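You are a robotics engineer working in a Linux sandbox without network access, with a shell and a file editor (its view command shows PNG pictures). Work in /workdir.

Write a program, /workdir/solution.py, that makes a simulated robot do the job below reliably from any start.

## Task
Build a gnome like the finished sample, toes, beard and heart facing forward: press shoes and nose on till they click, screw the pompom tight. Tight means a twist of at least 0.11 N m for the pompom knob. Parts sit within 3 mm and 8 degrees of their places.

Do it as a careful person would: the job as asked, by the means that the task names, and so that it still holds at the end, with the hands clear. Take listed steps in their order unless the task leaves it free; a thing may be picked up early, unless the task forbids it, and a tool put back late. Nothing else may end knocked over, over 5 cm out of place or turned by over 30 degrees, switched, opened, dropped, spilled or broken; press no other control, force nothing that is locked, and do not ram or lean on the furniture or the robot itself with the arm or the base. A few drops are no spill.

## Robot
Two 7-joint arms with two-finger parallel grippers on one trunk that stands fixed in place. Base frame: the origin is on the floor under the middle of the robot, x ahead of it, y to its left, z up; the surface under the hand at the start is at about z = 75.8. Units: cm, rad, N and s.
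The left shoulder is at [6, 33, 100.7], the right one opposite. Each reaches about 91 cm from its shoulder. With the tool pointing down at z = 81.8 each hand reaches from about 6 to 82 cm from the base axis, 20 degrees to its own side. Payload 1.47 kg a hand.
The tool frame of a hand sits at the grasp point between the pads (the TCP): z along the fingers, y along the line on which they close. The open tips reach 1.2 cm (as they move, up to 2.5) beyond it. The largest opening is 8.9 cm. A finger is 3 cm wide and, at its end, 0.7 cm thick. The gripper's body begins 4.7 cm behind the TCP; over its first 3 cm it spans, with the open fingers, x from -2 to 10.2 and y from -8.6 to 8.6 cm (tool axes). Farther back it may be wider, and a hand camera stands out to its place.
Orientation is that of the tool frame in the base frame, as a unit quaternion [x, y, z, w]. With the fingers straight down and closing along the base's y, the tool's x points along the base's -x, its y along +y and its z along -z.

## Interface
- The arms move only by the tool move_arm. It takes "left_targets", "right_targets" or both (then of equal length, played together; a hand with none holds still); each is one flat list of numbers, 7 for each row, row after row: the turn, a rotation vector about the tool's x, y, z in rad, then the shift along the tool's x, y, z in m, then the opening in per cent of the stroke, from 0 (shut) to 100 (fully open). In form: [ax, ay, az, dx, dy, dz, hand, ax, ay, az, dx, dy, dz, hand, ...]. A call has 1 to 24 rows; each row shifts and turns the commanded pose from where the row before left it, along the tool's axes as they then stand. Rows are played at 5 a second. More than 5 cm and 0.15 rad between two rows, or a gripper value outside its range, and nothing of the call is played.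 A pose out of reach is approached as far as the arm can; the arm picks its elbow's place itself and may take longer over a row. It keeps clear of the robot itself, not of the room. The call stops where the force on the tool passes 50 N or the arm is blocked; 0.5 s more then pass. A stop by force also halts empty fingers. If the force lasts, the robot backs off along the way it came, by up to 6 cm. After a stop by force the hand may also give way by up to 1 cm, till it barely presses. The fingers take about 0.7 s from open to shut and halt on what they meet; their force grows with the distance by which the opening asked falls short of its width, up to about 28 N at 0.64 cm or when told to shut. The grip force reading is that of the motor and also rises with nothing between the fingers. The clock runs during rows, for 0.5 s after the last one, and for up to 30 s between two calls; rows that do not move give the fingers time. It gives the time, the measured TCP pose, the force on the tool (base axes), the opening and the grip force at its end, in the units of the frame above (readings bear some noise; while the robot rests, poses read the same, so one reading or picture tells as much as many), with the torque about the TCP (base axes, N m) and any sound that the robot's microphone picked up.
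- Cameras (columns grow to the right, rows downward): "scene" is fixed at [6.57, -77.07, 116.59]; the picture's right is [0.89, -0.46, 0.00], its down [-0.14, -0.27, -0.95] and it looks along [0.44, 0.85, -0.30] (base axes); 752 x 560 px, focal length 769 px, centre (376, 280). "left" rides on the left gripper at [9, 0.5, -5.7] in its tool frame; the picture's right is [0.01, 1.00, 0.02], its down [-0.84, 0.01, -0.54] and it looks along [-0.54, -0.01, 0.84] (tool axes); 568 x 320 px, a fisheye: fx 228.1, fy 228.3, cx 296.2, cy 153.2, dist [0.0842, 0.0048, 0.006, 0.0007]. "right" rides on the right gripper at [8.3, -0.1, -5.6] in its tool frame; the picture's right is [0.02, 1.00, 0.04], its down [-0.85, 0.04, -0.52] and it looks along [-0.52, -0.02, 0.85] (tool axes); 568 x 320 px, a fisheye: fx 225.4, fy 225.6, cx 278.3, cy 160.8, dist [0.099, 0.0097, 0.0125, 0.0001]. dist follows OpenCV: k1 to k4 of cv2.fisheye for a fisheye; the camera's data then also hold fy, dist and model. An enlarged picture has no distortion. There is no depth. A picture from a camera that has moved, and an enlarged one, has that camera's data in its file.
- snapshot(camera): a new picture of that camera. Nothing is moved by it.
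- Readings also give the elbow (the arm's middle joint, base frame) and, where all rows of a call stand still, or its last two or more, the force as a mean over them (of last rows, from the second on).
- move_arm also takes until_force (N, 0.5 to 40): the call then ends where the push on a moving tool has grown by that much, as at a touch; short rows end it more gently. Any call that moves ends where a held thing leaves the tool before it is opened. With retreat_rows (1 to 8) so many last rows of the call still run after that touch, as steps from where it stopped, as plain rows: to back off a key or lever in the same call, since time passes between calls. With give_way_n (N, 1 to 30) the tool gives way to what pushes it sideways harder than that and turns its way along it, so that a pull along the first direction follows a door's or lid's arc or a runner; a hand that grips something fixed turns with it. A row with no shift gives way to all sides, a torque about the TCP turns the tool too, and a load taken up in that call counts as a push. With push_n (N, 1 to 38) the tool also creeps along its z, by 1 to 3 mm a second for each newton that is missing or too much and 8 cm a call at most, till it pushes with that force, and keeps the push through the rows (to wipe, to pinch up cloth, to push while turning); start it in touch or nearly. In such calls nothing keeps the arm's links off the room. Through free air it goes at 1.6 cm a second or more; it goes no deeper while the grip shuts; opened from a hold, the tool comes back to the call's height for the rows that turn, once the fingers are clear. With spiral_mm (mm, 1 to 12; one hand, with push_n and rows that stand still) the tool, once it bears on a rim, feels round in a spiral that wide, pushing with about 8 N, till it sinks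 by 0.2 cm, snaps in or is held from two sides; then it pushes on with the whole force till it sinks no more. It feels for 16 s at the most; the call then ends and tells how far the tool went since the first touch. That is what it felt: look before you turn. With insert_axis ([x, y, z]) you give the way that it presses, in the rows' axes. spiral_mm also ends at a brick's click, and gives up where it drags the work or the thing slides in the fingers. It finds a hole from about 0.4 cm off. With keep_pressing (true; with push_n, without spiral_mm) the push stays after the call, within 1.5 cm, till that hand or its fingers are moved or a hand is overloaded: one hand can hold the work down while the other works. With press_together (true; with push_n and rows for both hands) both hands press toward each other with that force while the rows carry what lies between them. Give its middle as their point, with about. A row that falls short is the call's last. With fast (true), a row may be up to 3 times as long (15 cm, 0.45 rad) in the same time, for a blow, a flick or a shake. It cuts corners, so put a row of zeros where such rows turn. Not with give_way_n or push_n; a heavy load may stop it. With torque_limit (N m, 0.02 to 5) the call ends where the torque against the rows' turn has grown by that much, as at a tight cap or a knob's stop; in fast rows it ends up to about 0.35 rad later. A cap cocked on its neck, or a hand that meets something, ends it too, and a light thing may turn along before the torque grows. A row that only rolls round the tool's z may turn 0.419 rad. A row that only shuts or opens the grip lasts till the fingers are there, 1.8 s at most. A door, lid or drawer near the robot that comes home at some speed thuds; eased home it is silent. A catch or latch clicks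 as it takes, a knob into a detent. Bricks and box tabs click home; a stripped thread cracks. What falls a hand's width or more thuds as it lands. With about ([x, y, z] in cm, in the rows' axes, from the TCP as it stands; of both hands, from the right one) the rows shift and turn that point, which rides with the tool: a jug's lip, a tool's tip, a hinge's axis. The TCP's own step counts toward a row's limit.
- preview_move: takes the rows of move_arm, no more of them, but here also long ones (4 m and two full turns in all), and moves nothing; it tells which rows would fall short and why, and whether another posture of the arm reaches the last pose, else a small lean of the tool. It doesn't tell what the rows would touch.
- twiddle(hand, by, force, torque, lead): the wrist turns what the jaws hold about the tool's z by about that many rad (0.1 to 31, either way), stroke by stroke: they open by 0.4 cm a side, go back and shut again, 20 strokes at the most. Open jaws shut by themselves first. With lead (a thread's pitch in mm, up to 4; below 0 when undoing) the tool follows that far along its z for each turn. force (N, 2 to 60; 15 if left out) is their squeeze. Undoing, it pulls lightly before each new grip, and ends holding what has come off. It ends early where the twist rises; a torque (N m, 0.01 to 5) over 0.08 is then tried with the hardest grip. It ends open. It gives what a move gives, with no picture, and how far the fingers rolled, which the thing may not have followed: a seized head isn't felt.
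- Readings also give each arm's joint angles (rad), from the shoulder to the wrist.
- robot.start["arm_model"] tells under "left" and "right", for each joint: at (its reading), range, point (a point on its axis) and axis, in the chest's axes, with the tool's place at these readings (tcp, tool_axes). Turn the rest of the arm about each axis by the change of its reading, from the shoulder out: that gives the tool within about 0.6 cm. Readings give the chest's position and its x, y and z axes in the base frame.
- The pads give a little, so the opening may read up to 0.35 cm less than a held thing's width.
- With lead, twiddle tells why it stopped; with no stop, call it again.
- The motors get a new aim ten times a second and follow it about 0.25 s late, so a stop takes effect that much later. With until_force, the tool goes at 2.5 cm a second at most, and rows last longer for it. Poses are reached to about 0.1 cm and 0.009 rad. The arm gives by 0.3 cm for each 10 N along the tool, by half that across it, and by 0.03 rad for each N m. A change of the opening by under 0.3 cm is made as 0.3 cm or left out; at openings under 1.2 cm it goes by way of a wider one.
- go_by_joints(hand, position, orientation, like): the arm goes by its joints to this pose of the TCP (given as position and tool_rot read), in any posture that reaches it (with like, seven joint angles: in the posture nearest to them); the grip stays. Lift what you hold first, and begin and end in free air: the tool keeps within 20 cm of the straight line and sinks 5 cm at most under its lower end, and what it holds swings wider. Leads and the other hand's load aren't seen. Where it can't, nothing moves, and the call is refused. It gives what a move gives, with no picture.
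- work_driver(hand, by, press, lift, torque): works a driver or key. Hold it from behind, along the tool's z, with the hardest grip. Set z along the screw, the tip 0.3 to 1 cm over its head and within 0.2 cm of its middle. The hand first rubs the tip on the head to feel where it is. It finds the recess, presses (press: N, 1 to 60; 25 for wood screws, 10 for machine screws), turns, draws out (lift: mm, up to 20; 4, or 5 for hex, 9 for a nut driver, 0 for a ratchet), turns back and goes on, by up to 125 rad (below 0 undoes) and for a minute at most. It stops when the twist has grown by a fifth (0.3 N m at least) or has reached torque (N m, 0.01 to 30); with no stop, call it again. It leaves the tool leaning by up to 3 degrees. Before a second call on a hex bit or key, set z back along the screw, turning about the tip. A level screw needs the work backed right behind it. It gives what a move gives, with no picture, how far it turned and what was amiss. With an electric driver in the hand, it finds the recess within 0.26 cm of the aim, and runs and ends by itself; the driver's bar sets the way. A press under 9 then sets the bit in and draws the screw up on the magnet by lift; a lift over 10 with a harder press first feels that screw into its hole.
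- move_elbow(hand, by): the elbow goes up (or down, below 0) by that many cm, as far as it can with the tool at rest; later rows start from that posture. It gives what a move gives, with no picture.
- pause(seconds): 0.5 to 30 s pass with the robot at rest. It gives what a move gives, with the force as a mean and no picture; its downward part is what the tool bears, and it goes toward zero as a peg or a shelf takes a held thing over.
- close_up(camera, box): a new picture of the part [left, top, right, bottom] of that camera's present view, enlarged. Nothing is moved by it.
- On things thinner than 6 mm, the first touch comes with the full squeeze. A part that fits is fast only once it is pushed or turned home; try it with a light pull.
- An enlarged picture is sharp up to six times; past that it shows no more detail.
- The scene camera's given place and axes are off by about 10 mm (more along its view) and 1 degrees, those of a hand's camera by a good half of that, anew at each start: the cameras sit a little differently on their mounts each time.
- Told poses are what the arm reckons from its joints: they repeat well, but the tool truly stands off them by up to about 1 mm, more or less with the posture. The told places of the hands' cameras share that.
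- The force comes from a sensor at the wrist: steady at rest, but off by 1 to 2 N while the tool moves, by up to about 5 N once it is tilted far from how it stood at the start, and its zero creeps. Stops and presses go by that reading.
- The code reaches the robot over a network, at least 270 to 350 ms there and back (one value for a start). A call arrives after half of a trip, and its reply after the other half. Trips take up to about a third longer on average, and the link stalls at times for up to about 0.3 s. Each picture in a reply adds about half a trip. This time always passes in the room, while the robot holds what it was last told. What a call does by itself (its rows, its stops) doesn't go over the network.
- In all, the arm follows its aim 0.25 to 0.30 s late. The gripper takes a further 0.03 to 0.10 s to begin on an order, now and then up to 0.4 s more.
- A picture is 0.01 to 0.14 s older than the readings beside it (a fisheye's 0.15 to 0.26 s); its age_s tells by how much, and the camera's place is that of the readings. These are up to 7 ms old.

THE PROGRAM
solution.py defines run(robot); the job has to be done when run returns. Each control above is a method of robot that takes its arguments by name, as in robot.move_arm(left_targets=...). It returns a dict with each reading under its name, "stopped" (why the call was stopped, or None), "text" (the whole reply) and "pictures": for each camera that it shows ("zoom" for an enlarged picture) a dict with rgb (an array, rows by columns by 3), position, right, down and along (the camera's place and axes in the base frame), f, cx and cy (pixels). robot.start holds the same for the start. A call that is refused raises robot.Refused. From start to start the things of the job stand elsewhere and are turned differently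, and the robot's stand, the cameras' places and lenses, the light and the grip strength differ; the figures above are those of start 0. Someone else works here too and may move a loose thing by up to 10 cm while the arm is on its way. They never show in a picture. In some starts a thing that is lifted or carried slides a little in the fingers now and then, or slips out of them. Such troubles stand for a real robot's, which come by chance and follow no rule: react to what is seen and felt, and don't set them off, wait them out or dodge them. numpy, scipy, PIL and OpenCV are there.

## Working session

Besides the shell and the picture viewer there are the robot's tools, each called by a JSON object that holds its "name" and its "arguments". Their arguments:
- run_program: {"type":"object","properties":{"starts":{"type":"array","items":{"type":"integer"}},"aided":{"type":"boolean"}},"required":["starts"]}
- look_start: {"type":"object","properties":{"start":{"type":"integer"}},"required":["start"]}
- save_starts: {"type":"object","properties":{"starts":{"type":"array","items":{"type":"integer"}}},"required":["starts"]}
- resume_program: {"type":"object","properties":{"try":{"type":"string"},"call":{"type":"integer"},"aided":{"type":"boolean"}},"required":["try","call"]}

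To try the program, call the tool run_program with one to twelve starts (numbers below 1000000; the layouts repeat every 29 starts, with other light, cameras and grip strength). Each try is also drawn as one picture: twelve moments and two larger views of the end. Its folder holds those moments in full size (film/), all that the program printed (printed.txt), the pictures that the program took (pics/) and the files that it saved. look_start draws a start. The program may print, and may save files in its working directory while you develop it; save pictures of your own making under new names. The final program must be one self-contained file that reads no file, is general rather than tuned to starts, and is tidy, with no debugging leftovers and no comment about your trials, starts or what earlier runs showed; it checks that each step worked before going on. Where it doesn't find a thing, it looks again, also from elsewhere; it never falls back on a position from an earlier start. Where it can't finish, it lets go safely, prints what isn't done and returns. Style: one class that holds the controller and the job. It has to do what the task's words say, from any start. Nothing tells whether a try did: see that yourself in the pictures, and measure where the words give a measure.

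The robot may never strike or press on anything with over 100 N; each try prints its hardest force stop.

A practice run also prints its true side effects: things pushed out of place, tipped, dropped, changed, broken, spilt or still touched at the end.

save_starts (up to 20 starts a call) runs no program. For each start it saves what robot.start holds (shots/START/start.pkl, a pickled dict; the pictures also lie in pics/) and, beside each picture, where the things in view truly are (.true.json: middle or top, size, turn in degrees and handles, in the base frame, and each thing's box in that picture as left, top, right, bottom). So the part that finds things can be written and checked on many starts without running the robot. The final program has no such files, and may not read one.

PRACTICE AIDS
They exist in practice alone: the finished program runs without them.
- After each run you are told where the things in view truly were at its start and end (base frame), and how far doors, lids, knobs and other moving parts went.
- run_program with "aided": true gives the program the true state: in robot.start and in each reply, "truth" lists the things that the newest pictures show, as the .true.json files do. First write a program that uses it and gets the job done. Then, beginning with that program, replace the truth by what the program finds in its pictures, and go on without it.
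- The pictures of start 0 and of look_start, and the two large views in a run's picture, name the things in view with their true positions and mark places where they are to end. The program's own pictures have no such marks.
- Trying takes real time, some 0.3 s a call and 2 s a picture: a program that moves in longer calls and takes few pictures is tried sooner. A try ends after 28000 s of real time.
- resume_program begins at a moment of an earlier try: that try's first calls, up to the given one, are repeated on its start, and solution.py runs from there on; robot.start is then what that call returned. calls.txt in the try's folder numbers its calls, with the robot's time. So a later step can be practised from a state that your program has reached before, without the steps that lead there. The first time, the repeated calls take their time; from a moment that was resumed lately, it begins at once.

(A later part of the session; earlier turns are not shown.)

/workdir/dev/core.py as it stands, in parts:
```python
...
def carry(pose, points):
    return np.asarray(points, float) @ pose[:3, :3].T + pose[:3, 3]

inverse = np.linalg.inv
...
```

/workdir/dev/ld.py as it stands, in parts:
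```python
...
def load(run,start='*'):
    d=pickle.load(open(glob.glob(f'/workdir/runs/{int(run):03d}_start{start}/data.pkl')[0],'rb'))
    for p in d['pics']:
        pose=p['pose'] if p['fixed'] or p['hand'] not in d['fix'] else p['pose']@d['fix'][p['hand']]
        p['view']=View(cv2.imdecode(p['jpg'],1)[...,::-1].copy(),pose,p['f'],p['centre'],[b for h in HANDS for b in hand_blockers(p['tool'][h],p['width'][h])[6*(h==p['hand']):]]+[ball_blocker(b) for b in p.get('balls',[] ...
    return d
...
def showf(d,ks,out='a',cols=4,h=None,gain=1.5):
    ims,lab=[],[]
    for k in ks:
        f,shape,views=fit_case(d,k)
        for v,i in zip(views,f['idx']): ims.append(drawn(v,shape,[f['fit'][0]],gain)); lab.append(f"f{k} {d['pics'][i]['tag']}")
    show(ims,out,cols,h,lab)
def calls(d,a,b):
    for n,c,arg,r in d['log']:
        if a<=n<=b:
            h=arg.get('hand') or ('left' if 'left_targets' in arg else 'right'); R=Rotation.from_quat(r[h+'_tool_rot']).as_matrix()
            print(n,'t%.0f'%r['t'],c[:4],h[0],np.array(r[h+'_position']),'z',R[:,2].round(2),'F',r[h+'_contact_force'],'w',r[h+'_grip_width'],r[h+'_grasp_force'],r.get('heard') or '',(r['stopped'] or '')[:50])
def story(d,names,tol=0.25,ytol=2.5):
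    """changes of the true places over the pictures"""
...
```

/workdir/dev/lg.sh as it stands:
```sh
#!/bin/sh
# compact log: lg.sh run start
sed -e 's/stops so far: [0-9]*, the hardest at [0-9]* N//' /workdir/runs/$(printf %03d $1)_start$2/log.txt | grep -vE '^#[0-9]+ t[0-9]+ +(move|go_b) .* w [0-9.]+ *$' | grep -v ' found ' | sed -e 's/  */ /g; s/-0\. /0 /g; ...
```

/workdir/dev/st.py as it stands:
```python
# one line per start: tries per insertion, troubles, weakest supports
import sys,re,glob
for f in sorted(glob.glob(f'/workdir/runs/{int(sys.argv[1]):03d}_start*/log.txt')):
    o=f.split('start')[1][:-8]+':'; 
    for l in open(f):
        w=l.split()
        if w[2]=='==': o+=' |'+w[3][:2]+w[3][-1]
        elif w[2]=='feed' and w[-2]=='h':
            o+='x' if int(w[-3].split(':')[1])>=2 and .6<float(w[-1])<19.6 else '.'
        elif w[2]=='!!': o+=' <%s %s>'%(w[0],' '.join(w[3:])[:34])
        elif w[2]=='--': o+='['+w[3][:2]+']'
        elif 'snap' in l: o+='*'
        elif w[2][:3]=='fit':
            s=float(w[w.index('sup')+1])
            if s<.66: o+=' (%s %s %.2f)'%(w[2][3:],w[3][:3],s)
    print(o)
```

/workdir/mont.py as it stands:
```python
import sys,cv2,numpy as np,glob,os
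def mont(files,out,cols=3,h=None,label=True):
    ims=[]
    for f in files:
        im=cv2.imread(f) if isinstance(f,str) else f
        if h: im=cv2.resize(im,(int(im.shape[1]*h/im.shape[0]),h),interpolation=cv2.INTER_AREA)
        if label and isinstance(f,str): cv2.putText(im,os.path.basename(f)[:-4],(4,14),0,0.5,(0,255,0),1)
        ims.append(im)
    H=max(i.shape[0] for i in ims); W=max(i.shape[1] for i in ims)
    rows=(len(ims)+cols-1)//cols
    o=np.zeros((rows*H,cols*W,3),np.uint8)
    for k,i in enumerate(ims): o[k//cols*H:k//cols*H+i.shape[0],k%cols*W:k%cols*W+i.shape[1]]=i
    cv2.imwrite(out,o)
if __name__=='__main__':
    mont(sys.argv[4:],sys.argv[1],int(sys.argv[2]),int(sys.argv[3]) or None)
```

```bash
cd /workdir/dev; python st.py 17; ./lg.sh 17 304 | head -90
```

```text
303: |sh1.*. |sh2[se] (13 hat 0.00). |sh2 (19 hat 0.00)..* |boy (31 hat 0.00).. |noe[se]x |noe..[se].[sq]* |bed (70 bas 0.00).. |het[se] (81 hat 0.00). |het[wa].. |hat.. |pomx[wa]xxx (135 pom 0.00)
304: |sh1.*. |sh2..* |sh2. |sh2. |sh2[re] <#402 something is in the left hand's wa> |sh2[re] <#481 something is in the left hand's wa> |sh2[re] <#560 something is in the left hand's wa> |sh2[re] <#639 something is in the left hand's wa> |sh2[re] <#718 something is in the left hand's wa>
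305: |sh1..* |sh2 (17 bas 0.00)..* |boy.. |noe (36 bas 0.00)..*[se]. |bed (57 bas 0.00).. |het[wa].. |hat (88 bas 0.00).. |pom (99 bas 0.00).
306: |sh1[se]. |sh1 (5 bas 0.00)..* |sh2.*. |boy.. |noe..*[se]. |bed (59 hat 0.00) (63 bas 0.00).. |het <#536 missed the heart> (75 hea 0.42) |het[wa].. |hat.. |pomx (120 pom 0.00)
307: |sh1 (5 bas 0.00)..* |sh2 <#170 missed the shoe> (18 sho 0.10) |sh2.*. |boy <#319 the body slipped out> |boy.. |noe..[se].[sq]* |bed (75 bas 0.00).. |het[wa].. |hat.. |pomx
308: |sh1 (3 bas 0.16) <#105 the base is not where it was>[se]. |sh1.. <#259 the shoe did not click> |sh1.* |sh2 (45 bas 0.00).*. |boy.. |noe.*.[se]. |bed (85 bas 0.00).. |het[wa].. |hat.. |pom <#839 the pompom slipped out> |pomx[wa]xxxxxxxxxxxxxx <#1066 the pompom does not go on>[se]. |pomx[wa]xxxxxxxxxxxxxx <#1313 the pompom does not go on>[se].
309: |sh1..* |sh2.*. |boy.. |noe..*[se]. |bed (53 hat 0.00) (57 bas 0.00).. |het (67 bas 0.00) (68 hat 0.00)[wa].. |hat.. |pomx[wa]xxx (117 pom 0.00)
310: |sh1 (5 bas 0.00)..* |sh2 (17 bas 0.00).*. |boy (24 bas 0.31).. |noe..[se].[sq] <#407 missed the beard> |noe <#509 missed the nose>[se]. |noe <#634 stopped in row 1 (right hand): the>[se]. |noe <#761 missed the nose>[se]. |noe <#886 missed the nose>[se].
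#42 t74 tour left edge 65 table 75.88
#78 t134 tour right edge 52 table 75.84
#112 t208 tour left edge 65 table 75.84
#143 t256 tour right edge 52 table 75.84
#143 t256 fit0 base None [46.18 -14.19 75.87] 164.6 d [0.01 0 0.02] [0 0 0.] sup 0.96 len 114 err [0.1 0 0] 1
#143 t256 fit1 sample None [57.21 25.64 75.94] 154.8 d [0 0.02 0] [0 0 -0.] sup 0.93 len 217 
#143 t256 fit2 hat None [43.82 -26.87 75.91] 0.0 d [-0.01 0 0.04] [0.1 0.1 0] sup 0.98 len 186 err [-0.1 0 0]
#143 t256 fit3 beard None [55.89 9.2 82.79] -167.2 d [0.01 0.01 0.04] [0 0 -0.3] sup 0.96 len 168 err [0 0 0.1] -0
#143 t256 fit4 heart None [41.94 5.53 76.59] 166.3 d [-0.02 0 0.01] [0 0.1 -0.1] sup 0.99 len 149 err [0 -0.1 0.2] -147
#143 t256 fit5 pompom None [37.67 -23.88 75.85] 0.0 d [-0.01 0 -0.01] [0 0 0.] sup 1.00 len 47 err [0 0 0.1]
#143 t256 fit6 nose None [34.94 -11.49 75.92] 0.0 d [0 0 0.01] [0 0 -0.] sup 1.00 len 34 err [-0.1 0 0]
#143 t256 fit7 shoe1 None [45.73 13.06 75.87] 174.8 d [0 0.01 0.01] [0 0 0.4] sup 0.95 len 72 err [0 -0.1 0] -0
#143 t256 fit8 shoe2 None [37.15 -6.71 75.84] 47.3 d [0.01 -0.01 0] [0 0 0.] sup 0.99 len 72 err [0 0 -0.] 0
#143 t256 == shoe1
#152 t275 fit9 shoe1 None [45.77 13.06 75.82] 174.6 d [-0.04 0 -0.05] [0 0 -0.2] sup 1.00 len 27 err [0 -0.1 0] -0
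#159 t286 grip r [45.03 13.08 78.85] F [-0.2, -0.2, 0.7] tw 0.02 w 2.44 G 27.5 tilt 21
#160 t286 fit10 shoe1 right [45.76 12.98 75.83] 173.9 d [-0.01 0.08 0.01] [0 -0.1 -0.7] sup 0.92 len 10 err [0 0 -0.] -0
#166 t297 fit11 shoe1 right [41.29 -14.9 84.01] 163.5 d [-0.01 -0.02 -0.02] [-0.6 -0.3 -1.1] sup 0.94 len 10 err [0.1 0 0] -0
#171 t304 fit12 base None [46.21 -14.21 75.8] 164.5 d [-0.03 0 -0.07] [0.1 0 -0.1] sup 0.87 len 38 err [0.1 0 -0.1] 0
#175 t308 fit13 shoe1 right [41.3 -14.92 79.74] 165.3 d [-0.08 0 0.01] [0.4 0.2 0.7] sup 0.95 len 17 err [0.1 0 0] 0
#175 t308 fit14 base None [46.21 -14.21 75.8] 164.5 d [0 0.01 0] [0 0 -0.] sup 0.94 len 1 err [0.1 0 -0.1] 0
#182 t317 feed 0.21:0 0.40:-0 0.63:0 0.74:1 0.95:-0 h 0.26
#183 t317 fit15 shoe1 right [41.21 -14.91 78.26] 164.2 d [0.01 0 -0.01] [-0.1 0.7 -0.2] sup 0.92 len 10 err [0.1 0 0] 0
#189 t324 move r [40.46 -14.69 80.93] F [-3.5, -4.0, 14.7] tw -0.01 w 2.48 heard: snap
#189 t324 feed 0.11:3 0.13:7 0.14:11 0.19:14 0.37:14 h -0.11
#197 t339 inspect
#211 t367 fit16 base None [46.14 -14.21 75.83] 164.4 d [0.06 0.02 0.02] [0 0 -0.1] sup 0.97 len 80 err [0.2 0 -0.1] 0
#211 t367 fit17 shoe1 base [41.18 -14.9 78.03] 164.3 d [0 0 0.] [0 0 -0.1] sup 0.92 len 26 err [0 0 -0.] 0
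#211 t367 == shoe2
#221 t383 fit18 shoe2 None [37.21 -6.63 75.92] 47.3 d [0.1 0.01 0.08] [0 0 0.] sup 0.98 len 28 err [0 0 0.1] 0
#228 t394 grip r [37.69 -6.1 78.91] F [-0.5, 0.3, 0.4] tw -0.00 w 2.44 G 27.8 tilt 21
#229 t394 fit19 shoe2 right [37.2 -6.62 75.89] 47.0 d [0.01 0.02 -0.03] [0 0 -0.2] sup 0.98 len 10 err [0 0.1 0] 0
#231 t398 fit20 base None [46.03 -14.19 75.79] 164.4 d [0.12 0.01 -0.04] [0 0 -0.] sup 0.99 len 23 err [0 0 -0.1] 0
#232 t398 fit21 body None [36.3 -42.35 75.75] -0.0 d [-0.12 0.05 -0.12] [0 0 0.] sup 0.94 len 5 err [-0.1 0.1 0]
#233 t398 fit22 hat None [43.76 -26.85 75.86] -0.0 d [-0.06 0.02 -0.05] [0 0 -0.] sup 0.95 len 6 err [-0.1 0 0]
#236 t405 fit23 shoe2 right [42.24 -11.04 84.03] 163.9 d [0 -0.01 -0.02] [-0.1 -0.3 -0.4] sup 0.97 len 10 err [-0.1 0 0] -0
#241 t411 fit24 base None [46.13 -14.19 75.84] 164.3 d [0.02 -0.01 0.02] [0 0 -0.] sup 0.85 len 68 err [0.1 0 0] 0
#245 t415 fit25 shoe2 right [42.29 -11.04 79.8] 164.4 d [-0.02 0 -0.02] [0.1 0.1 0] sup 0.96 len 17 err [0 -0.1 0] 0
#245 t415 fit26 base None [46.1 -14.19 75.84] 164.3 d [0.03 0 -0.01] [0 0 0.] sup 0.94 len 1 err [0.1 0 0] 0
#251 t423 feed 0.18:-0 0.28:-0 0.50:-0 0.71:-0 0.90:-0 h 0.28
#252 t423 fit27 shoe2 right [42.21 -11.01 78.33] 163.8 d [0.02 -0.01 0.01] [-0.3 0.1 -0.6] sup 0.86 len 10 err [-0.1 0 0] -0
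#261 t435 feed 0.16:3 0.17:7 0.17:10 0.19:12 0.26:14 0.45:14 0.46:18 0.46:23 h -0.14
#276 t456 move r [41.06 -10.54 82.37] F [-4.7, -2.5, 17.1] tw 0.04 w 0.0 heard: snap
#276 t456 feed 0.25:-0 0.33:-0 0.38:3 0.39:8 0.41:12 0.43:14 0.53:17
#282 t468 inspect
#296 t494 fit28 base None [46.04 -14.29 75.85] 165.1 d [0.03 0.11 0.02] [0 0 0.8] sup 0.86 len 100 err [0.1 0 0] 0
#296 t494 fit29 shoe1 base [41.09 -15.04 78.06] 165.0 d [0 0 0.] [0 0 -0.1] sup 0.91 len 26 err [0 0 0.] -0
#296 t494 fit30 shoe2 base [42.12 -11.17 78.06] 151.6 d [0 0 0.] [0 0 -13.5] sup 0.98 len 26 err [-0.1 0 0] 1
#296 t494 == shoe2
#307 t513 fit31 shoe2 base [42.13 -11.18 78.02] 151.4 d [-0.02 0 -0.04] [0 0 -0.2] sup 0.99 len 28 err [0 0 -0.] 0
#311 t520 grip r [41.47 -10.88 81.08] F [-0.6, -0.1, 0.8] tw 0.02 w 2.44 G 28.3 tilt 21
#312 t520 fit32 shoe2 right [42.1 -11.23 78.03] 151.8 d [0 0.05 0.01] [0 -0.1 0.3] sup 0.85 len 10 err [-0.1 0 0] -0
#313 t520 fit33 shoe2 right [42.1 -11.22 78.03] 151.8 d [0.01 0 0] [0 -0.2 0] sup 0.85 len 10 err [-0.1 0 0] -0
#320 t529 feed 0.00:4 0.00:7 0.00:12 0.04:15 0.11:17 0.11:21 h -0.15
#328 t545 inspect
#342 t571 fit34 base None [46.39 -13.82 75.84] 172.6 d [-0.22 -0.54 -0.01] [0 -0.1 7.4] sup 0.87 len 100 err [0.1 0.1 0] -0
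#342 t571 fit35 shoe1 base [41.58 -15.21 78.05] 172.5 d [0 0 0.] [0 0 0.2] sup 0.94 len 26 err [-0.1 0 0] 1
#342 t571 fit36 shoe2 base [42.11 -11.24 78.05] 159.1 d [-0.01 -0.01 0] [0 0 -13.4] sup 0.99 len 26 err [0 0 0.] 0
#342 t571 == shoe2
#353 t589 fit37 shoe2 base [42.05 -11.27 78.08] 158.9 d [0.04 0.05 0.03] [0 0 -0.2] sup 1.00 len 28 err [-0.1 0 0] -0
#357 t596 grip r [41.32 -11.01 81.14] F [-0.7, -0.1, 0.5] tw 0.03 w 2.44 G 27.8 tilt 21
#358 t596 fit38 shoe2 right [42.03 -11.3 78.07] 159.0 d [0 0.03 -0.01] [0 0 0.1] sup 0.84 len 10 err [-0.1 0 0] 0
#359 t596 fit39 shoe2 right [42.02 -11.3 78.07] 159.0 d [0.01 0 0] [0 0 -0.1] sup 0.83 len 10 err [-0.1 0 0] -0
#366 t605 feed 0.00:5 0.00:9 0.01:12 0.12:14 0.21:16 0.21:22 h -0.19
#374 t621 inspect
#390 t651 fit40 base None [46.7 -13.35 75.82] -179.1 d [-0.24 -0.51 -0.02] [0 0 8.3] sup 0.86 len 100 err [0.1 0.1 -0.1] -0
#390 t651 fit41 shoe1 base [42.13 -15.42 78.03] -179.2 d [0 0 0.] [0 0 -0.1] sup 0.89 len 26 err [0 0 -0.] -0
#390 t651 fit42 shoe2 base [42.07 -11.41 78.03] 167.5 d [0 -0.01 0] [0 0 -13.4] sup 0.97 len 26 err [-0.1 0 0] 0
#390 t651 == shoe2
#399 t676 move l [21.41 -13.28 85.05] F [-0.7, 0.7, 0.4] tw -0.00 w 3.28 left hand out of reach, approached as far as the arm can: row 8 (row 8: the arm would meet the ot
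#400 t677 move l [21.44 -13.27 85.07] F [-0.6, 0.6, 0.4] tw 0.00 w 3.28 left hand out of reach, approached as far as the arm can: row 1 (row 1: the arm would meet the oth
#401 t678 move l [21.44 -13.27 85.06] F [-0.7, 0.6, 0.4] tw -0.00 w 3.28 left hand out of reach, approached as far as the arm can: row 1 (row 1: the arm would meet the ot
#402 t679 move l [21.44 -13.27 85.06] F [-0.6, 0.4, 0.2] tw -0.00 w 3.28 left hand out of reach, approached as far as the arm can: row 1 (row 1: the arm would meet the ot
#402 t679 !! something is in the left hand's way
#438 t734 tour left edge 65 table 75.84
#469 t784 tour right edge 52 table 75.84
#469 t784 fit43 base None [46.71 -13.33 75.85] -179.1 d [-0.01 -0.02 0.03] [0 -0.1 0] sup 0.97 len 230 err [0.1 0.1 0] -0
#469 t784 fit44 sample None [57.2 25.66 75.94] 154.7 d [0.02 -0.01 0] [-0.1 -0.1 0] sup 0.96 len 219 
#469 t784 fit45 hat None [43.84 -26.86 75.88] 0.0 d [0.02 0.01 -0.03] [-0.1 -0.1 0] sup 0.98 len 187 err [-0.1 0 0]
#469 t784 fit46 body None [36.4 -42.39 75.93] -0.0 d [-0.01 0.01 0.05] [-0.2 0 0] sup 0.80 len 68 err [0 0 0.1]
#469 t784 fit47 beard None [55.9 9.2 82.76] -166.9 d [-0.01 0.01 -0.02] [0 -0.1 0.3] sup 0.94 len 170 err [0 0 0.1] 0
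#469 t784 fit48 heart None [41.94 5.52 76.67] -175.3 d [-0.08 -0.01 0.01] [0 0.1 -0.2] sup 0.99 len 144 err [0 -0.1 0.2] -128
#469 t784 fit49 pompom None [37.69 -23.88 75.85] 0.0 d [0.01 0 0] [0 0 0.] sup 1.00 len 47 err [0 0 0.1]
#469 t784 fit50 nose None [34.95 -11.49 75.91] 0.0 d [0.01 0.01 -0.01] [0 0 -0.] sup 1.00 len 34 err [0 0 0.]
#469 t784 fit51 shoe2 base [42.08 -11.4 78.08] 167.2 d [0 0 0.02] [0 0 -0.3] sup 0.97 len 70 err [-0.1 0 0] 0
#469 t784 == shoe2
#478 t810 move l [21.44 -13.15 85.11] F [-0.8, 0.9, 0.6] tw -0.00 w 3.28 left hand out of reach, approached as far as the arm can: row 8 (row 8: the arm would meet the ot
#479 t811 move l [21.34 -13.19 85.] F [-0.8, 0.6, 0.6] tw -0.00 w 3.28 left hand out of reach, approached as far as the arm can: row 1 (row 1: the arm would meet the othe
#480 t812 move l [21.35 -13.19 85.01] F [-0.7, 0.6, 0.5] tw -0.00 w 3.28 left hand out of reach, approached as far as the arm can: row 1 (row 1: the arm would meet the ot
#481 t814 move l [21.35 -13.19 85.01] F [-0.6, 0.6, 0.6] tw -0.00 w 3.28 left hand out of reach, approached as far as the arm can: row 1 (row 1: the arm would meet the ot
```

```bash
cd /workdir/dev; export OMP_NUM_THREADS=1; grep -E 'refused|#399' ../runs/017_start304/log.txt | head -3 | cut -c1-600; cat > x1.py <<'E'
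exec(open('ld.py').read())
d=load(17,304); calls(d,252,282); calls(d,390,400)
for n,c,a,r in d['log']:
    if n==399: print(r)
E
python x1.py
```

```text
#395 t660 -- refused it found no way there; nothing moved {'hand': 'left', 'position': [20.324655551131876, -13.763704631603689, 84.4060145741103], 'like': [1.323910397011192, 0.30292707746330505, 0.11269771304179266, 2.0442883758375388, -0.5358352049800763, 0.9736662895610191, -1.405237857591655], 'orientation': [0.020753326370222994, 0.9783279337612244, 0.08018445548200993, 0.1897740935062476]}
#399 t676    move l [ 21.41 -13.28  85.05] F [-0.7, 0.7, 0.4] tw -0.00 w 3.28 left hand out of reach, approached as far as the arm can: row 8 (row 8: the arm would meet the other arm; shor
#474 t795 -- refused it found no way there; nothing moved {'hand': 'left', 'position': [20.328339397078718, -13.753786165495992, 84.44370482827331], 'like': [1.3234099850745409, 0.30262050998015827, 0.11296747002859377, 2.043245379805909, -0.5339230544409237, 0.9756007961311832, -1.4069564805130743], 'orientation': [0.020543858163905717, 0.9783956010843035, 0.08068654588683741, 0.1892344550642858]}
253 t425 move r [ 41.52 -10.84  81.4 ] z [ 0.35 -0.09 -0.93] F [-0.3, -0.1, 0.4] w 2.44 27.9  
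254 t427 move r [ 41.47 -10.82  81.24] z [ 0.35 -0.09 -0.93] F [0.1, -0.6, 2.9] w 2.44 28.2  
255 t428 move r [ 41.48 -10.79  81.23] z [ 0.35 -0.09 -0.93] F [-1.7, -0.8, 7.0] w 2.44 27.0  
256 t429 move r [ 41.52 -10.79  81.23] z [ 0.35 -0.09 -0.93] F [-2.2, -2.4, 10.3] w 2.44 28.3  
257 t430 move r [ 41.51 -10.79  81.21] z [ 0.35 -0.09 -0.93] F [-1.7, -1.7, 12.4] w 2.44 27.8  
258 t432 move r [ 41.53 -10.81  81.14] z [ 0.35 -0.09 -0.93] F [-2.6, -3.0, 14.5] w 2.44 28.1  
259 t433 move r [ 41.53 -10.78  80.95] z [ 0.35 -0.09 -0.93] F [-2.6, -2.5, 14.5] w 2.48 27.7  
260 t434 move r [ 41.53 -10.78  80.94] z [ 0.35 -0.09 -0.93] F [-3.3, -4.7, 17.9] w 2.48 28.3  
261 t435 move r [ 41.53 -10.78  80.94] z [ 0.35 -0.09 -0.93] F [-5.0, -6.2, 23.2] w 2.48 27.6  
262 t436 move r [ 41.45 -10.84  80.97] z [ 0.35 -0.09 -0.93] F [0.1, -0.7, 2.0] w 2.48 27.6  
263 t438 move r [ 41.55 -10.8   80.96] z [ 0.35 -0.09 -0.93] F [-0.5, -0.2, 0.6] w 3.28 0.0  
264 t440 move r [ 41.57 -10.83  87.05] z [ 0.35 -0.09 -0.93] F [-0.1, -0.1, 0.2] w 3.28 0.1  
265 t442 move r [ 41.59 -10.82  87.03] z [ 0.35 -0.09 -0.93] F [-0.3, -0.2, 0.3] w 0.0 22.7  
266 t444 move r [ 41.01 -10.77  82.86] z [ 0.35 -0.09 -0.93] F [-0.3, -0.2, 0.6] w 0.0 23.0  
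267 t445 move r [ 41.02 -10.63  82.9 ] z [ 0.35 -0.09 -0.93] F [-0.4, -0.3, 0.5] w 0.0 23.0  
268 t447 move r [ 40.87 -10.68  82.88] z [ 0.35 -0.09 -0.93] F [-0.4, -0.3, 0.4] w 0.0 23.0  
269 t448 move r [ 41.02 -10.72  82.9 ] z [ 0.35 -0.09 -0.93] F [-0.3, 0.0, 0.5] w 0.0 22.6  
270 t449 move r [ 41.02 -10.73  82.65] z [ 0.35 -0.09 -0.93] F [-0.2, -0.1, 0.3] w 0.0 22.8  
271 t450 move r [ 41.03 -10.73  82.57] z [ 0.35 -0.09 -0.93] F [0.1, -0.1, 0.4] w 0.0 22.9  
272 t451 move r [ 41.05 -10.69  82.52] z [ 0.35 -0.09 -0.93] F [-0.9, -1.0, 3.7] w 0.0 22.8  
273 t452 move r [ 41.09 -10.65  82.51] z [ 0.35 -0.09 -0.93] F [-2.7, -2.1, 8.6] w 0.0 22.9  
274 t453 move r [ 41.09 -10.64  82.49] z [ 0.35 -0.09 -0.93] F [-3.7, -1.7, 12.2] w 0.0 22.5  
275 t454 move r [ 41.06 -10.57  82.47] z [ 0.35 -0.09 -0.93] F [-4.9, -2.0, 14.3] w 0.0 22.6  
276 t456 move r [ 41.06 -10.54  82.37] z [ 0.36 -0.09 -0.93] F [-4.7, -2.5, 17.1] w 0.0 23.1 snap 
277 t457 move r [ 41.48 -10.81  86.99] z [ 0.35 -0.09 -0.93] F [-0.6, -0.5, 0.4] w 0.0 22.9  
278 t460 go_b r [ 43.28  -9.51 102.14] z [ 0.6   0.08 -0.8 ] F [-0.2, -0.6, 0.3] w 0.0 22.8  
279 t462 go_b r [ 44.87 -27.33 109.93] z [ 0.52 -0.16 -0.84] F [-0.4, 0.0, 0.7] w 0.0 22.3  
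280 t464 go_b r [ 36.69 -39.26 115.78] z [ 0.38 -0.22 -0.9 ] F [-0.3, -0.5, 0.3] w 0.0 22.1  
281 t466 go_b r [ 25.1  -41.67 120.17] z [ 0.31 -0.14 -0.94] F [-0.6, -0.3, 0.6] w 0.0 22.9  
282 t468 go_b r [ 30.   -43.97 111.81] z [ 0. -0. -1.] F [-0.3, 0.1, 0.5] w 0.0 22.3  
390 t651 go_b r [ 30.02 -43.99 111.88] z [ 0. -0. -1.] F [-0.3, 0.0, 0.6] w 8.88 0.1  
391 t654 move l [ 29.96  44.02 111.85] z [ 0.  0. -1.] F [-0.5, 0.6, -0.1] w 3.28 0.2  
392 t656 go_b l [ 28.92  39.26 116.61] z [-0.02  0.07 -1.  ] F [-0.8, 0.6, 0.4] w 3.28 0.2  
393 t658 go_b l [ 40.71  26.79 109.22] z [ 0.01  0.23 -0.97] F [-1.0, 0.5, -0.2] w 3.28 0.1  
394 t660 go_b l [39.73  4.44 98.38] z [ 0.21  0.29 -0.93] F [-0.9, 0.6, 0.3] w 3.28 0.1  
396 t664 move l [36.5  -1.16 95.14] z [ 0.25  0.27 -0.93] F [-0.9, 0.6, 0.3] w 3.28 0.1  
397 t668 move l [32.11 -6.22 91.67] z [ 0.3   0.23 -0.92] F [-0.9, 0.7, 0.4] w 3.28 0.1  
398 t672 move l [ 26.64 -10.57  88.15] z [ 0.34  0.19 -0.92] F [-0.8, 0.5, 0.6] w 3.28 0.0  
399 t676 move l [ 21.41 -13.28  85.05] z [ 0.37  0.16 -0.91] F [-0.7, 0.7, 0.4] w 3.28 0.1  
400 t677 move l [ 21.44 -13.27  85.07] z [ 0.37  0.16 -0.91] F [-0.6, 0.6, 0.4] w 3.28 0.0  
{'stopped': None, 't': 675.6, 'left_position': [21.41, -13.28, 85.05], 'left_tool_rot': [-0.014, 0.978, 0.078, 0.191], 'left_contact_force': [-0.7, 0.7, 0.4], 'left_ft_torque': [-0.12, -0.06, -0.06], 'left_grip_width': 3.28, 'left_grasp_force': 0.1, 'left_joint angles': [1.019, 0.312, 0.417, 2.039, -0.627, 1.03, -1.3], 'left_elbow': [11.3, 20.3, 127.11], 'left hand out of reach, approached as far as the arm can': 'row 8 (row 8: the arm would meet the other arm; short by 0.4 cm and 0.017 rad)', 'right_position': [30.06, -43.95, 111.85], 'right_tool_rot': [0.708, -0.707, 0.001, 0.001], 'right_contact_force': [-0.1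, 0.1, 0.7], 'right_ft_torque': [-0.03, 0.0, 0.01], 'right_grip_width': 8.88, 'right_grasp_force': 0.0, 'right_joint angles': [-0.435, -0.7, 0.005, 2.203, 0.002, 1.637, 1.14], 'right_elbow': [-7.48, -26.72, 126.5], "left joints allow a turn about the tool's z of": [1.745, -4.538], 'chest position': [-0.01, 0.01, 100.69], 'chest axes': [[1.0, 0.0, 0.0], [0.0, 1.0, 0.0], [0.0, 0.0, 1.0]]}
```

```bash
cd /workdir/dev; ./lg.sh 17 310 | sed -n '/== nose/,$p' | grep -vE 'tour|fit[0-9]+ (sample|hat|heart|pompom|base|shoe.|body) ' | head -90
```

```text
#285 t469 == nose
#292 t483 fit34 beard None [46.71 32.7 82.81] -152.6 d [0.1 -0.06 -0.25] [0 0 0.2] sup 0.93 len 48 err [-0.1 0.1 -0.2] 0
#296 t492 grip l [46.74 32.72 85.56] F [-0.3, 0.3, 0.3] tw 0.01 w 5.6 G 27.4 tilt 0
#297 t492 fit35 beard left [46.65 32.66 82.89] -153.3 d [0.07 0.02 0.08] [-0.2 -0.3 -0.7] sup 0.99 len 15 err [0 -0.1 -0.2] -1
#303 t500 fit38 beard left [44.99 28.03 105.22] -115.7 d [-0.04 -0.01 0.01] [-0.1 0.3 -0.2] sup 0.97 len 15 err [0 -0.2 -0.1] -2
#314 t519 fit39 nose None [38.38 13.19 76.2] -135.0 d [-0.01 -0.01 -0.04] [0 0 -0.] sup 1.00 len 14 err [0 0 -0.]
#318 t526 grip r [38.39 13.14 78.97] F [0.3, -0.6, 0.7] tw 0.00 w 2.11 G 27.2 tilt 0
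#319 t526 fit40 nose right [38.39 13.17 76.2] -134.9 d [0.01 0.02 0.01] [0 0 0.1] sup 0.98 len 5 err [0 0.1 0]
#327 t539 fit43 nose right [42.51 22.51 113.25] -115.0 d [0.08 -0.01 0.63] [-0.1 0.4 0.1] sup 1.00 len 5 err [0 0.1 0]
#332 t546 fit44 beard left [45.04 28.19 105.4] -113.3 d [0.02 -0.01 0.26] [-0.2 -1.3 1.3] sup 0.93 len 88 err [0 0 0.1] 1
#336 t550 fit45 nose right [44.15 26.15 109.88] -115.1 d [-0.08 0 -0.07] [0 -0.1 -0.1] sup 0.81 len 8 err [0.2 0.6 -0.1]
#336 t550 fit46 beard left [45.04 28.19 105.41] -113.3 d [0 0 0.01] [0 0 0.] sup 0.89 len 5 err [0 0 0.1] 1
#344 t560 feed 0.22:0 0.38:0 0.65:0 0.76:-0 0.87:2 h 0.38
#352 t568 feed 0.07:3 0.17:4 0.27:6 0.31:7 0.49:7 0.58:8 0.66:9 0.76:9 h 0.03
#372 t593 feed 0.18:0 0.36:0 0.54:-0 0.71:2 0.78:4 0.86:6 0.96:7 1.06:9 1.14:10 1.20:11 1.33:13 1.39:15 1.55:17
#374 t596 go_b r [52.45 -4.68 114.52] F [-0.4, -0.7, -0.4] tw 0.00 w 0.0 heard: thud
#376 t600 -- set down beard
#379 t605 fit47 beard left [46.96 32.8 91.86] -152.9 d [-0.24 0.02 -0.22] [0.2 -6.7 -0.1] sup 0.78 len 21 err [0.1 0 -0.1] -2
#390 t619 feed 0.17:0 0.39:0 0.66:0 0.92:0 1.20:0 1.39:0 1.64:0 1.82:1 1.83:7 h -1.97
#394 t626 -- squeeze
#402 t638 fit48 beard None [46.88 32.66 83.01] -151.2 d [0.05 0.03 0] [0 0 1.5] sup 0.82 len 75 err [0 0 -0.] -1
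#406 t647 grip l [45.84 32.1 85.08] F [-0.5, 0.1, 0.4] tw 0.00 w 6.72 G 27.1 tilt 0
#407 t648 !! missed the beard
#474 t752 fit52 beard None [46.35 32.49 83.04] -152.0 d [0.54 -0.11 0.03] [0 0 -0.8] sup 0.84 len 197 err [0.1 0 0] 0
#474 t752 fit55 nose beard [44.57 32.52 83.45] -53.2 d [1.6 -0.87 -1.57] [0 0 -0.] sup 0.83 len 12 err [6.3 6.2 6.2]
#474 t752 == nose
#481 t769 fit56 beard None [46.34 32.5 82.99] -152.0 d [0.01 -0.02 -0.05] [0 0 -0.1] sup 0.94 len 48 err [0 0 -0.1] -0
#485 t778 grip l [46.33 32.47 85.76] F [-0.6, 0.1, 0.3] tw 0.01 w 5.6 G 26.7 tilt 0
#486 t778 fit57 beard left [46.35 32.49 82.98] -153.3 d [-0.01 0.02 -0.01] [0.1 0.1 -1.3] sup 1.00 len 15 err [0.1 0 -0.1] -1
#492 t790 fit58 beard left [39.03 -2.05 85.22] -64.6 d [0.03 -0.02 0.02] [-0.2 -0.1 0.3] sup 0.95 len 17 err [-0.1 0.1 -0.1] -1
#500 t804 fit59 nose beard [38.66 -3.75 86.13] -65.1 d [0.8 -0.2 0.03] [0 0 0.] sup 0.92 len 2 err [1.6 -30.3 9.5]
#502 t809 move r [39.86 -5.64 89.38] F [2.0, -0.6, 0.3] tw 0.02 w 3.04 stopped in row 6 (right hand): the force on the tool changed by as much as was asked; the commanded
#509 t818 !! missed the nose
#513 t827 -- set down beard
#518 t837 fit60 beard left [46.95 32.81 91.9] -151.7 d [-0.65 -0.01 -0.15] [0.2 3.9 0.3] sup 0.93 len 14 err [-0.1 -0.1 -0.1] 10
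#529 t851 feed 0.19:0 0.44:0 0.67:-0 0.93:-0 1.18:0 1.43:1 1.62:0 1.90:0 1.95:3 h -2.16
#597 t953 fit64 beard None [46.55 32.52 83.06] -150.5 d [-0.16 0.04 0.18] [0 0.1 1.7] sup 0.85 len 193 err [0.1 0 0] 12
#597 t953 fit67 nose beard [44.66 33.14 83.2] -68.2 d [0.28 -0.6 -0.22] [0 0 -0.] sup 0.87 len 13 err [6.4 6.7 5.9]
#597 t953 == nose
#604 t970 fit68 beard None [46.5 32.52 82.93] -148.3 d [0.04 -0.02 -0.13] [0 0 2.2] sup 0.88 len 48 err [0 -0.1 -0.1] 15
#611 t983 grip l [46.53 32.48 85.62] F [-0.5, 0.1, 0.7] tw -0.01 w 5.5 G 26.4 tilt 0
#612 t983 fit69 beard left [46.51 32.46 82.95] -147.0 d [0.03 0.06 0.03] [0.1 -0.1 1.4] sup 0.98 len 16 err [0 -0.1 -0.1] 16
#618 t994 fit70 beard left [39. -2.04 85.26] -89.5 d [0.04 -0.01 0.04] [0.1 -0.1 0.1] sup 0.97 len 15 err [0.1 0 -0.1] 11
#626 t1007 fit71 nose beard [37.59 -3.31 86.03] -89.7 d [0.53 0.03 0.08] [0 0 -0.] sup 0.95 len 2 err [0.2 -29.9 9.4]
#628 t1012 move r [37.59 -5.91 89.37] F [0.3, -1.1, 0.1] tw 0.01 w 3.04 stopped in row 6 (right hand): the force on the tool changed by as much as was asked; the commande
#634 t1020 move r [37.63 -4.76 88.65] F [0.4, -1.2, 0.3] tw 0.03 w 0.0 stopped in row 1 (right hand): the held thing left the tool; the commanded pose is now the measured
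#634 t1020 !! stopped in row 1 (right hand): the held thing left the tool; the commanded pose is now the measured one
#638 t1029 -- set down beard
#643 t1038 fit72 beard left [47.35 32.95 91.86] -149.5 d [-0.84 0.01 -0.19] [-0.2 2.9 1.1] sup 1.00 len 15 err [0.1 -0.1 -0.1] 15
#654 t1052 feed 0.26:-0 0.46:-0 0.67:0 0.89:-0 1.15:-1 1.40:-0 1.64:-0 1.91:-0 1.93:4 h -2.09
#722 t1156 fit76 beard None [46.66 32.54 83.07] -153.8 d [-0.06 0 0.14] [0 0.1 -3.2] sup 0.85 len 189 err [0.1 -0.1 0] 12
#722 t1156 fit79 nose beard [44.98 33.7 82.58] 8.0 d [0.63 -0.33 -0.35] [0 0 0.] sup 0.91 len 6 err [6.7 7.4 5.3]
#722 t1156 == nose
#729 t1171 fit80 beard None [46.66 32.57 83.02] -157.0 d [-0.01 -0.03 -0.05] [0 0 -3.2] sup 0.90 len 48 err [0.1 0 0] 9
#736 t1184 grip l [46.64 32.55 85.75] F [-0.2, 1.4, 2.8] tw -0.00 w 5.5 G 26.3 tilt -0
#737 t1184 fit81 beard left [46.67 32.57 83.] -158.2 d [-0.01 -0.01 -0.01] [-0.1 0.1 -1.1] sup 0.96 len 15 err [0.1 -0.1 0] 8
#743 t1197 fit82 beard left [39.06 -1.97 85.09] -65.2 d [-0.08 -0.02 -0.06] [-0.2 1.9 0] sup 0.98 len 13 err [0.1 0 -0.1] 7
#751 t1212 fit83 nose beard [37.63 -3.9 85.39] -65.1 d [0.15 -0.31 0.03] [0 0 -0.] sup 0.76 len 3 err [0.5 -30.5 8.8]
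#753 t1217 move r [39.18 -6.92 88.43] F [0.9, -0.6, 0.4] tw 0.02 w 2.94 stopped in row 6 (right hand): the force on the tool changed by as much as was asked; the commande
#754 t1218 move r [38.8 -6.52 88.17] F [1.5, 0.0, -0.3] tw 0.01 w 3.01 stopped in row 2 (right hand): the force on the tool changed by as much as was asked; the commanded
#761 t1227 !! missed the nose
#765 t1237 -- set down beard
#770 t1247 fit84 beard left [46.97 32.66 91.9] -154.0 d [-0.26 0.01 -0.04] [-0.1 9. -0.3] sup 0.93 len 12 err [-0.1 -0.1 -0.1] 11
#781 t1262 feed 0.24:-0 0.46:-0 0.68:0 0.98:-0 1.19:0 1.45:0 1.67:0 1.92:2 1.93:7 h -2.05
#849 t1368 fit88 beard None [46.87 32.62 83.06] -152.7 d [-0.15 -0.01 0.11] [0 0.1 0.9] sup 0.84 len 185 err [0.1 -0.1 0] 11
#849 t1368 fit91 nose beard [45.17 33.92 82.72] -30.5 d [-0.31 0.16 -0.11] [0 0 0.] sup 0.91 len 9 err [6.9 7.6 5.4]
#849 t1368 == nose
#856 t1383 fit92 beard None [46.85 32.6 82.94] -151.8 d [0.03 0.01 -0.13] [-0.1 0 0.9] sup 0.89 len 48 err [0.1 -0.2 -0.1] 12
#862 t1394 grip l [46.8 32.58 85.66] F [0.0, 0.0, 0.6] tw 0.00 w 5.5 G 26.7 tilt -0
#863 t1394 fit93 beard left [46.83 32.58 82.96] -153.2 d [0.02 0.01 0.02] [0 -0.1 -1.4] sup 0.99 len 13 err [0 -0.2 -0.1] 11
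#869 t1406 fit94 beard left [38.97 -2.04 84.87] -66.0 d [-0.24 -0.01 -0.19] [0 6.6 -0.7] sup 0.94 len 13 err [0.1 0 -0.1] 8
#877 t1421 fit95 nose beard [37.54 -3.88 85.07] -64.9 d [0.22 -0.12 0.06] [0 0 -0.] sup 0.91 len 3 err [0.5 -30.5 8.4]
#879 t1426 move r [39.11 -6.83 88.14] F [0.8, -0.3, 0.2] tw 0.03 w 2.94 stopped in row 6 (right hand): the force on the tool changed by as much as was asked; the commande
#885 t1433 grip r [39. -5.82 87.05] F [17.6, -10.1, 3.8] tw -0.13 w 0.61 G 25.8 tilt -51
#886 t1434 !! missed the nose
#890 t1444 -- set down beard
#895 t1453 fit96 beard left [47.28 32.87 91.98] -152.2 d [-0.18 -0.03 -0.06] [-0.5 5.6 0.5] sup 1.00 len 13 err [0.1 -0.1 -0.1] 12
#907 t1469 feed 0.21:-0 0.42:0 0.62:-0 0.82:-0 1.14:-0 1.38:-0 1.60:-0 1.83:-0 1.93:2 1.94:7 h -2.11
#911 t1476 end
```

```bash
cd /workdir/dev; export OMP_NUM_THREADS=1; cat > x1.py <<'E'
exec(open('ld.py').read())
d=load(17,310); calls(d,318,374); showf(d,[40,43,44,45,47,55],cols=4,h=400)
story(d,['nose'])
for p in d['pics']:
    if p['tag'] in('#319','#327','#329','#331','#335','#336'):
        for t in p['truth']:
            if 'nose' in t['name']: print(p['tag'],t, carry(inverse(p['tool']['right']),t['centre']))
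E
python x1.py
```

```text
318 t526 move r [38.39 13.14 78.97] z [-0. -0. -1.] F [0.3, -0.6, 0.7] w 2.11 27.2  
320 t530 move r [38.38 13.16 85.97] z [-0. -0. -1.] F [-0.2, -0.1, 0.3] w 2.11 27.0  
323 t533 go_b r [36.87 12.74 99.14] z [-0.03  0.07 -1.  ] F [-0.2, -0.5, 0.4] w 2.11 27.1  
324 t535 go_b r [ 46.28  13.84 133.6 ] z [ 0.48  0.66 -0.58] F [0.5, -0.4, -1.2] w 2.11 27.3  
325 t536 go_b r [ 37.13  -5.5  169.87] z [0.68 0.67 0.3 ] F [1.5, 1.1, -0.4] w 2.11 27.4  
326 t539 go_b r [ 41.93  21.16 114.8 ] z [ 0.3   0.64 -0.71] F [0.2, -0.3, -0.6] w 2.08 27.4  
328 t542 move r [ 39.16  22.57 114.57] z [ 0.3   0.64 -0.71] F [0.2, -0.2, -0.5] w 2.08 27.0  
330 t544 move r [ 44.6   19.98 114.62] z [ 0.3   0.64 -0.71] F [-0.2, -0.4, -0.9] w 2.08 27.1  
332 t546 move r [ 41.88  21.26 114.6 ] z [ 0.3   0.64 -0.71] F [0.2, -0.6, -1.1] w 2.08 26.9  
333 t547 move r [ 42.24  21.96 114.49] z [ 0.27  0.63 -0.72] F [0.0, -0.1, -0.6] w 2.08 27.2  
334 t550 move r [ 43.58  24.71 111.45] z [ 0.27  0.63 -0.72] F [0.1, -0.5, -0.8] w 2.08 27.1  
337 t552 move r [ 43.65  24.84 111.  ] z [ 0.27  0.63 -0.72] F [0.5, -0.5, -0.2] w 2.08 26.8  
338 t553 move r [ 43.72  25.01 111.09] z [ 0.27  0.63 -0.72] F [0.6, -0.4, -0.4] w 2.08 26.8  
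339 t554 move r [ 43.74  24.92 111.04] z [ 0.27  0.63 -0.72] F [0.6, -0.4, -0.5] w 2.08 26.5  
340 t556 move r [ 43.81  25.06 110.89] z [ 0.27  0.63 -0.72] F [0.4, -0.6, -0.5] w 2.08 26.7  
341 t557 move r [ 43.85  25.19 110.79] z [ 0.27  0.63 -0.72] F [0.4, -0.6, -0.3] w 2.08 27.2  
342 t558 move r [ 43.91  25.32 110.56] z [ 0.27  0.63 -0.73] F [0.2, -0.4, -0.3] w 2.08 27.0  
343 t559 move r [ 44.02  25.4  110.51] z [ 0.27  0.64 -0.72] F [0.2, -0.3, -0.6] w 2.08 26.5  
344 t560 move r [ 43.97  25.49 110.43] z [ 0.27  0.63 -0.72] F [0.1, -1.7, 0.4] w 2.08 26.9  
345 t561 move r [ 44.    25.54 110.39] z [ 0.27  0.64 -0.72] F [-0.7, -3.6, 2.0] w 2.08 27.1  
346 t562 move r [ 44.03  25.62 110.33] z [ 0.27  0.64 -0.72] F [-1.5, -5.1, 2.9] w 2.08 26.8  
347 t563 move r [ 44.11  25.77 110.36] z [ 0.27  0.64 -0.72] F [-1.7, -5.8, 4.0] w 2.08 26.9  
348 t564 move r [ 44.12  25.8  110.33] z [ 0.27  0.64 -0.72] F [-1.7, -6.3, 4.8] w 2.08 26.7  
349 t565 move r [ 44.19  26.   110.29] z [ 0.27  0.64 -0.72] F [-2.0, -5.9, 5.7] w 2.08 27.0  
350 t566 move r [ 44.23  26.11 110.28] z [ 0.27  0.64 -0.72] F [-2.2, -6.3, 6.6] w 2.08 26.5  
351 t567 move r [ 44.29  26.19 110.26] z [ 0.27  0.64 -0.72] F [-2.3, -6.5, 7.2] w 2.08 26.6  
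352 t568 move r [ 44.36  26.29 110.24] z [ 0.28  0.64 -0.72] F [-2.8, -6.3, 8.1] w 2.08 27.2  
353 t570 move r [ 44.28  26.21 110.51] z [ 0.27  0.63 -0.72] F [-0.6, -3.5, 3.2] w 2.08 26.6  
354 t571 move r [ 44.28  26.25 110.28] z [ 0.27  0.64 -0.72] F [0.6, 1.0, 1.6] w 2.85 0.0  
355 t573 move r [ 42.54  22.44 114.4 ] z [ 0.27  0.64 -0.72] F [0.4, -0.2, -1.1] w 2.85 0.1  
356 t574 move r [ 42.52  22.44 114.42] z [ 0.27  0.64 -0.72] F [0.2, -0.3, -0.8] w 0.0 21.6  
357 t576 move r [ 43.19  23.82 112.27] z [ 0.27  0.64 -0.72] F [0.1, -0.5, -1.0] w 0.0 22.0  
358 t578 move r [ 43.3   23.82 112.26] z [ 0.27  0.63 -0.72] F [0.3, -0.3, -0.8] w 0.0 21.7  
359 t579 move r [ 43.27  23.94 112.27] z [ 0.27  0.63 -0.72] F [0.4, -0.5, -0.7] w 0.0 22.1  
360 t580 move r [ 43.32  24.07 112.15] z [ 0.27  0.63 -0.72] F [0.5, -0.8, -0.7] w 0.0 21.6  
361 t581 move r [ 43.37  24.19 112.03] z [ 0.27  0.63 -0.72] F [0.3, -0.8, -0.9] w 0.0 22.0  
362 t582 move r [ 43.42  24.32 111.91] z [ 0.27  0.63 -0.72] F [0.4, -0.4, -0.8] w 0.0 22.2  
363 t583 move r [ 43.51  24.41 111.79] z [ 0.27  0.64 -0.72] F [0.1, -1.7, 0.6] w 0.0 21.7  
364 t584 move r [ 43.53  24.46 111.75] z [ 0.27  0.64 -0.72] F [-0.6, -3.0, 1.9] w 0.0 21.9  
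365 t585 move r [ 43.57  24.55 111.73] z [ 0.28  0.63 -0.72] F [-1.3, -4.3, 3.0] w 0.0 21.4  
366 t586 move r [ 43.61  24.67 111.72] z [ 0.27  0.64 -0.72] F [-2.0, -5.5, 3.6] w 0.0 21.3  
367 t588 move r [ 43.66  24.76 111.67] z [ 0.27  0.64 -0.72] F [-2.4, -6.6, 5.2] w 0.0 21.2  
368 t589 move r [ 43.7   24.87 111.67] z [ 0.27  0.64 -0.72] F [-2.3, -6.9, 6.2] w 0.0 20.5  
369 t590 move r [ 43.74  24.97 111.69] z [ 0.28  0.64 -0.72] F [-2.6, -7.8, 7.2] w 0.0 20.8  
370 t591 move r [ 43.81  25.1  111.66] z [ 0.28  0.64 -0.72] F [-3.3, -8.4, 8.8] w 0.0 21.1  
371 t592 move r [ 43.81  25.17 111.63] z [ 0.28  0.64 -0.72] F [-3.7, -10.0, 9.7] w 0.0 21.1  
372 t593 move r [ 43.91  25.31 111.58] z [ 0.28  0.64 -0.72] F [-4.6, -11.2, 11.2] w 0.0 20.8  
373 t595 move r [ 42.53  22.38 114.42] z [ 0.27  0.63 -0.72] F [0.4, -0.9, -0.9] w 0.0 21.9  
374 t596 go_b r [ 52.45  -4.68 114.52] z [ 0.37  0.31 -0.88] F [-0.4, -0.7, -0.4] w 0.0 21.8 thud 
#9  nose[38.4, 13.2, 77.2] -156
#321  nose[38.4, 13.2, 84.2] -156
#327  nose[42.2, 21.8, 114.0] -137
#329  nose[39.5, 23.2, 113.8] -137
#331  nose[44.9, 20.6, 113.8] -137
#335  nose[43.7, 25.0, 110.7] -134
#379  nose[41.9, 27.8, 77.3] -153
#414  nose[37.4, 25.9, 77.3] 13
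#319 {'name': 'gnome nose', 'centre': [38.4, 13.1, 77.2], 'size': [2.2, 2.2, 2.0], 'yaw': -156.0, 'tilt': 0, 'foot_top_z': [76.2, 78.2]} [-0.01  0.03  1.77]
#327 {'name': 'gnome nose', 'centre': [42.2, 21.8, 114.0], 'size': [2.2, 2.2, 2.0], 'yaw': -137.0, 'tilt': 44, 'foot_top_z': [112.4, 115.7]} [-0.07 -0.02  1.06]
#329 {'name': 'gnome nose', 'centre': [39.5, 23.2, 113.8], 'size': [2.2, 2.2, 2.0], 'yaw': -137.0, 'tilt': 44, 'foot_top_z': [112.1, 115.5]} [-0.03  0.04  1.05]
#331 {'name': 'gnome nose', 'centre': [44.9, 20.6, 113.8], 'size': [2.2, 2.2, 2.0], 'yaw': -137.0, 'tilt': 44, 'foot_top_z': [112.2, 115.5]} [-0.09  0.01  1.07]
#335 {'name': 'gnome nose', 'centre': [43.7, 25.0, 110.7], 'size': [2.2, 2.2, 2.0], 'yaw': -134.0, 'tilt': 37, 'foot_top_z': [109.1, 112.3]} [-0.29  0.    0.76]
#336 {'name': 'gnome nose', 'centre': [43.7, 24.9, 110.7], 'size': [2.2, 2.2, 2.0], 'yaw': -134.0, 'tilt': 37, 'foot_top_z': [109.1, 112.3]} [-0.36  0.05  0.7 ]
```

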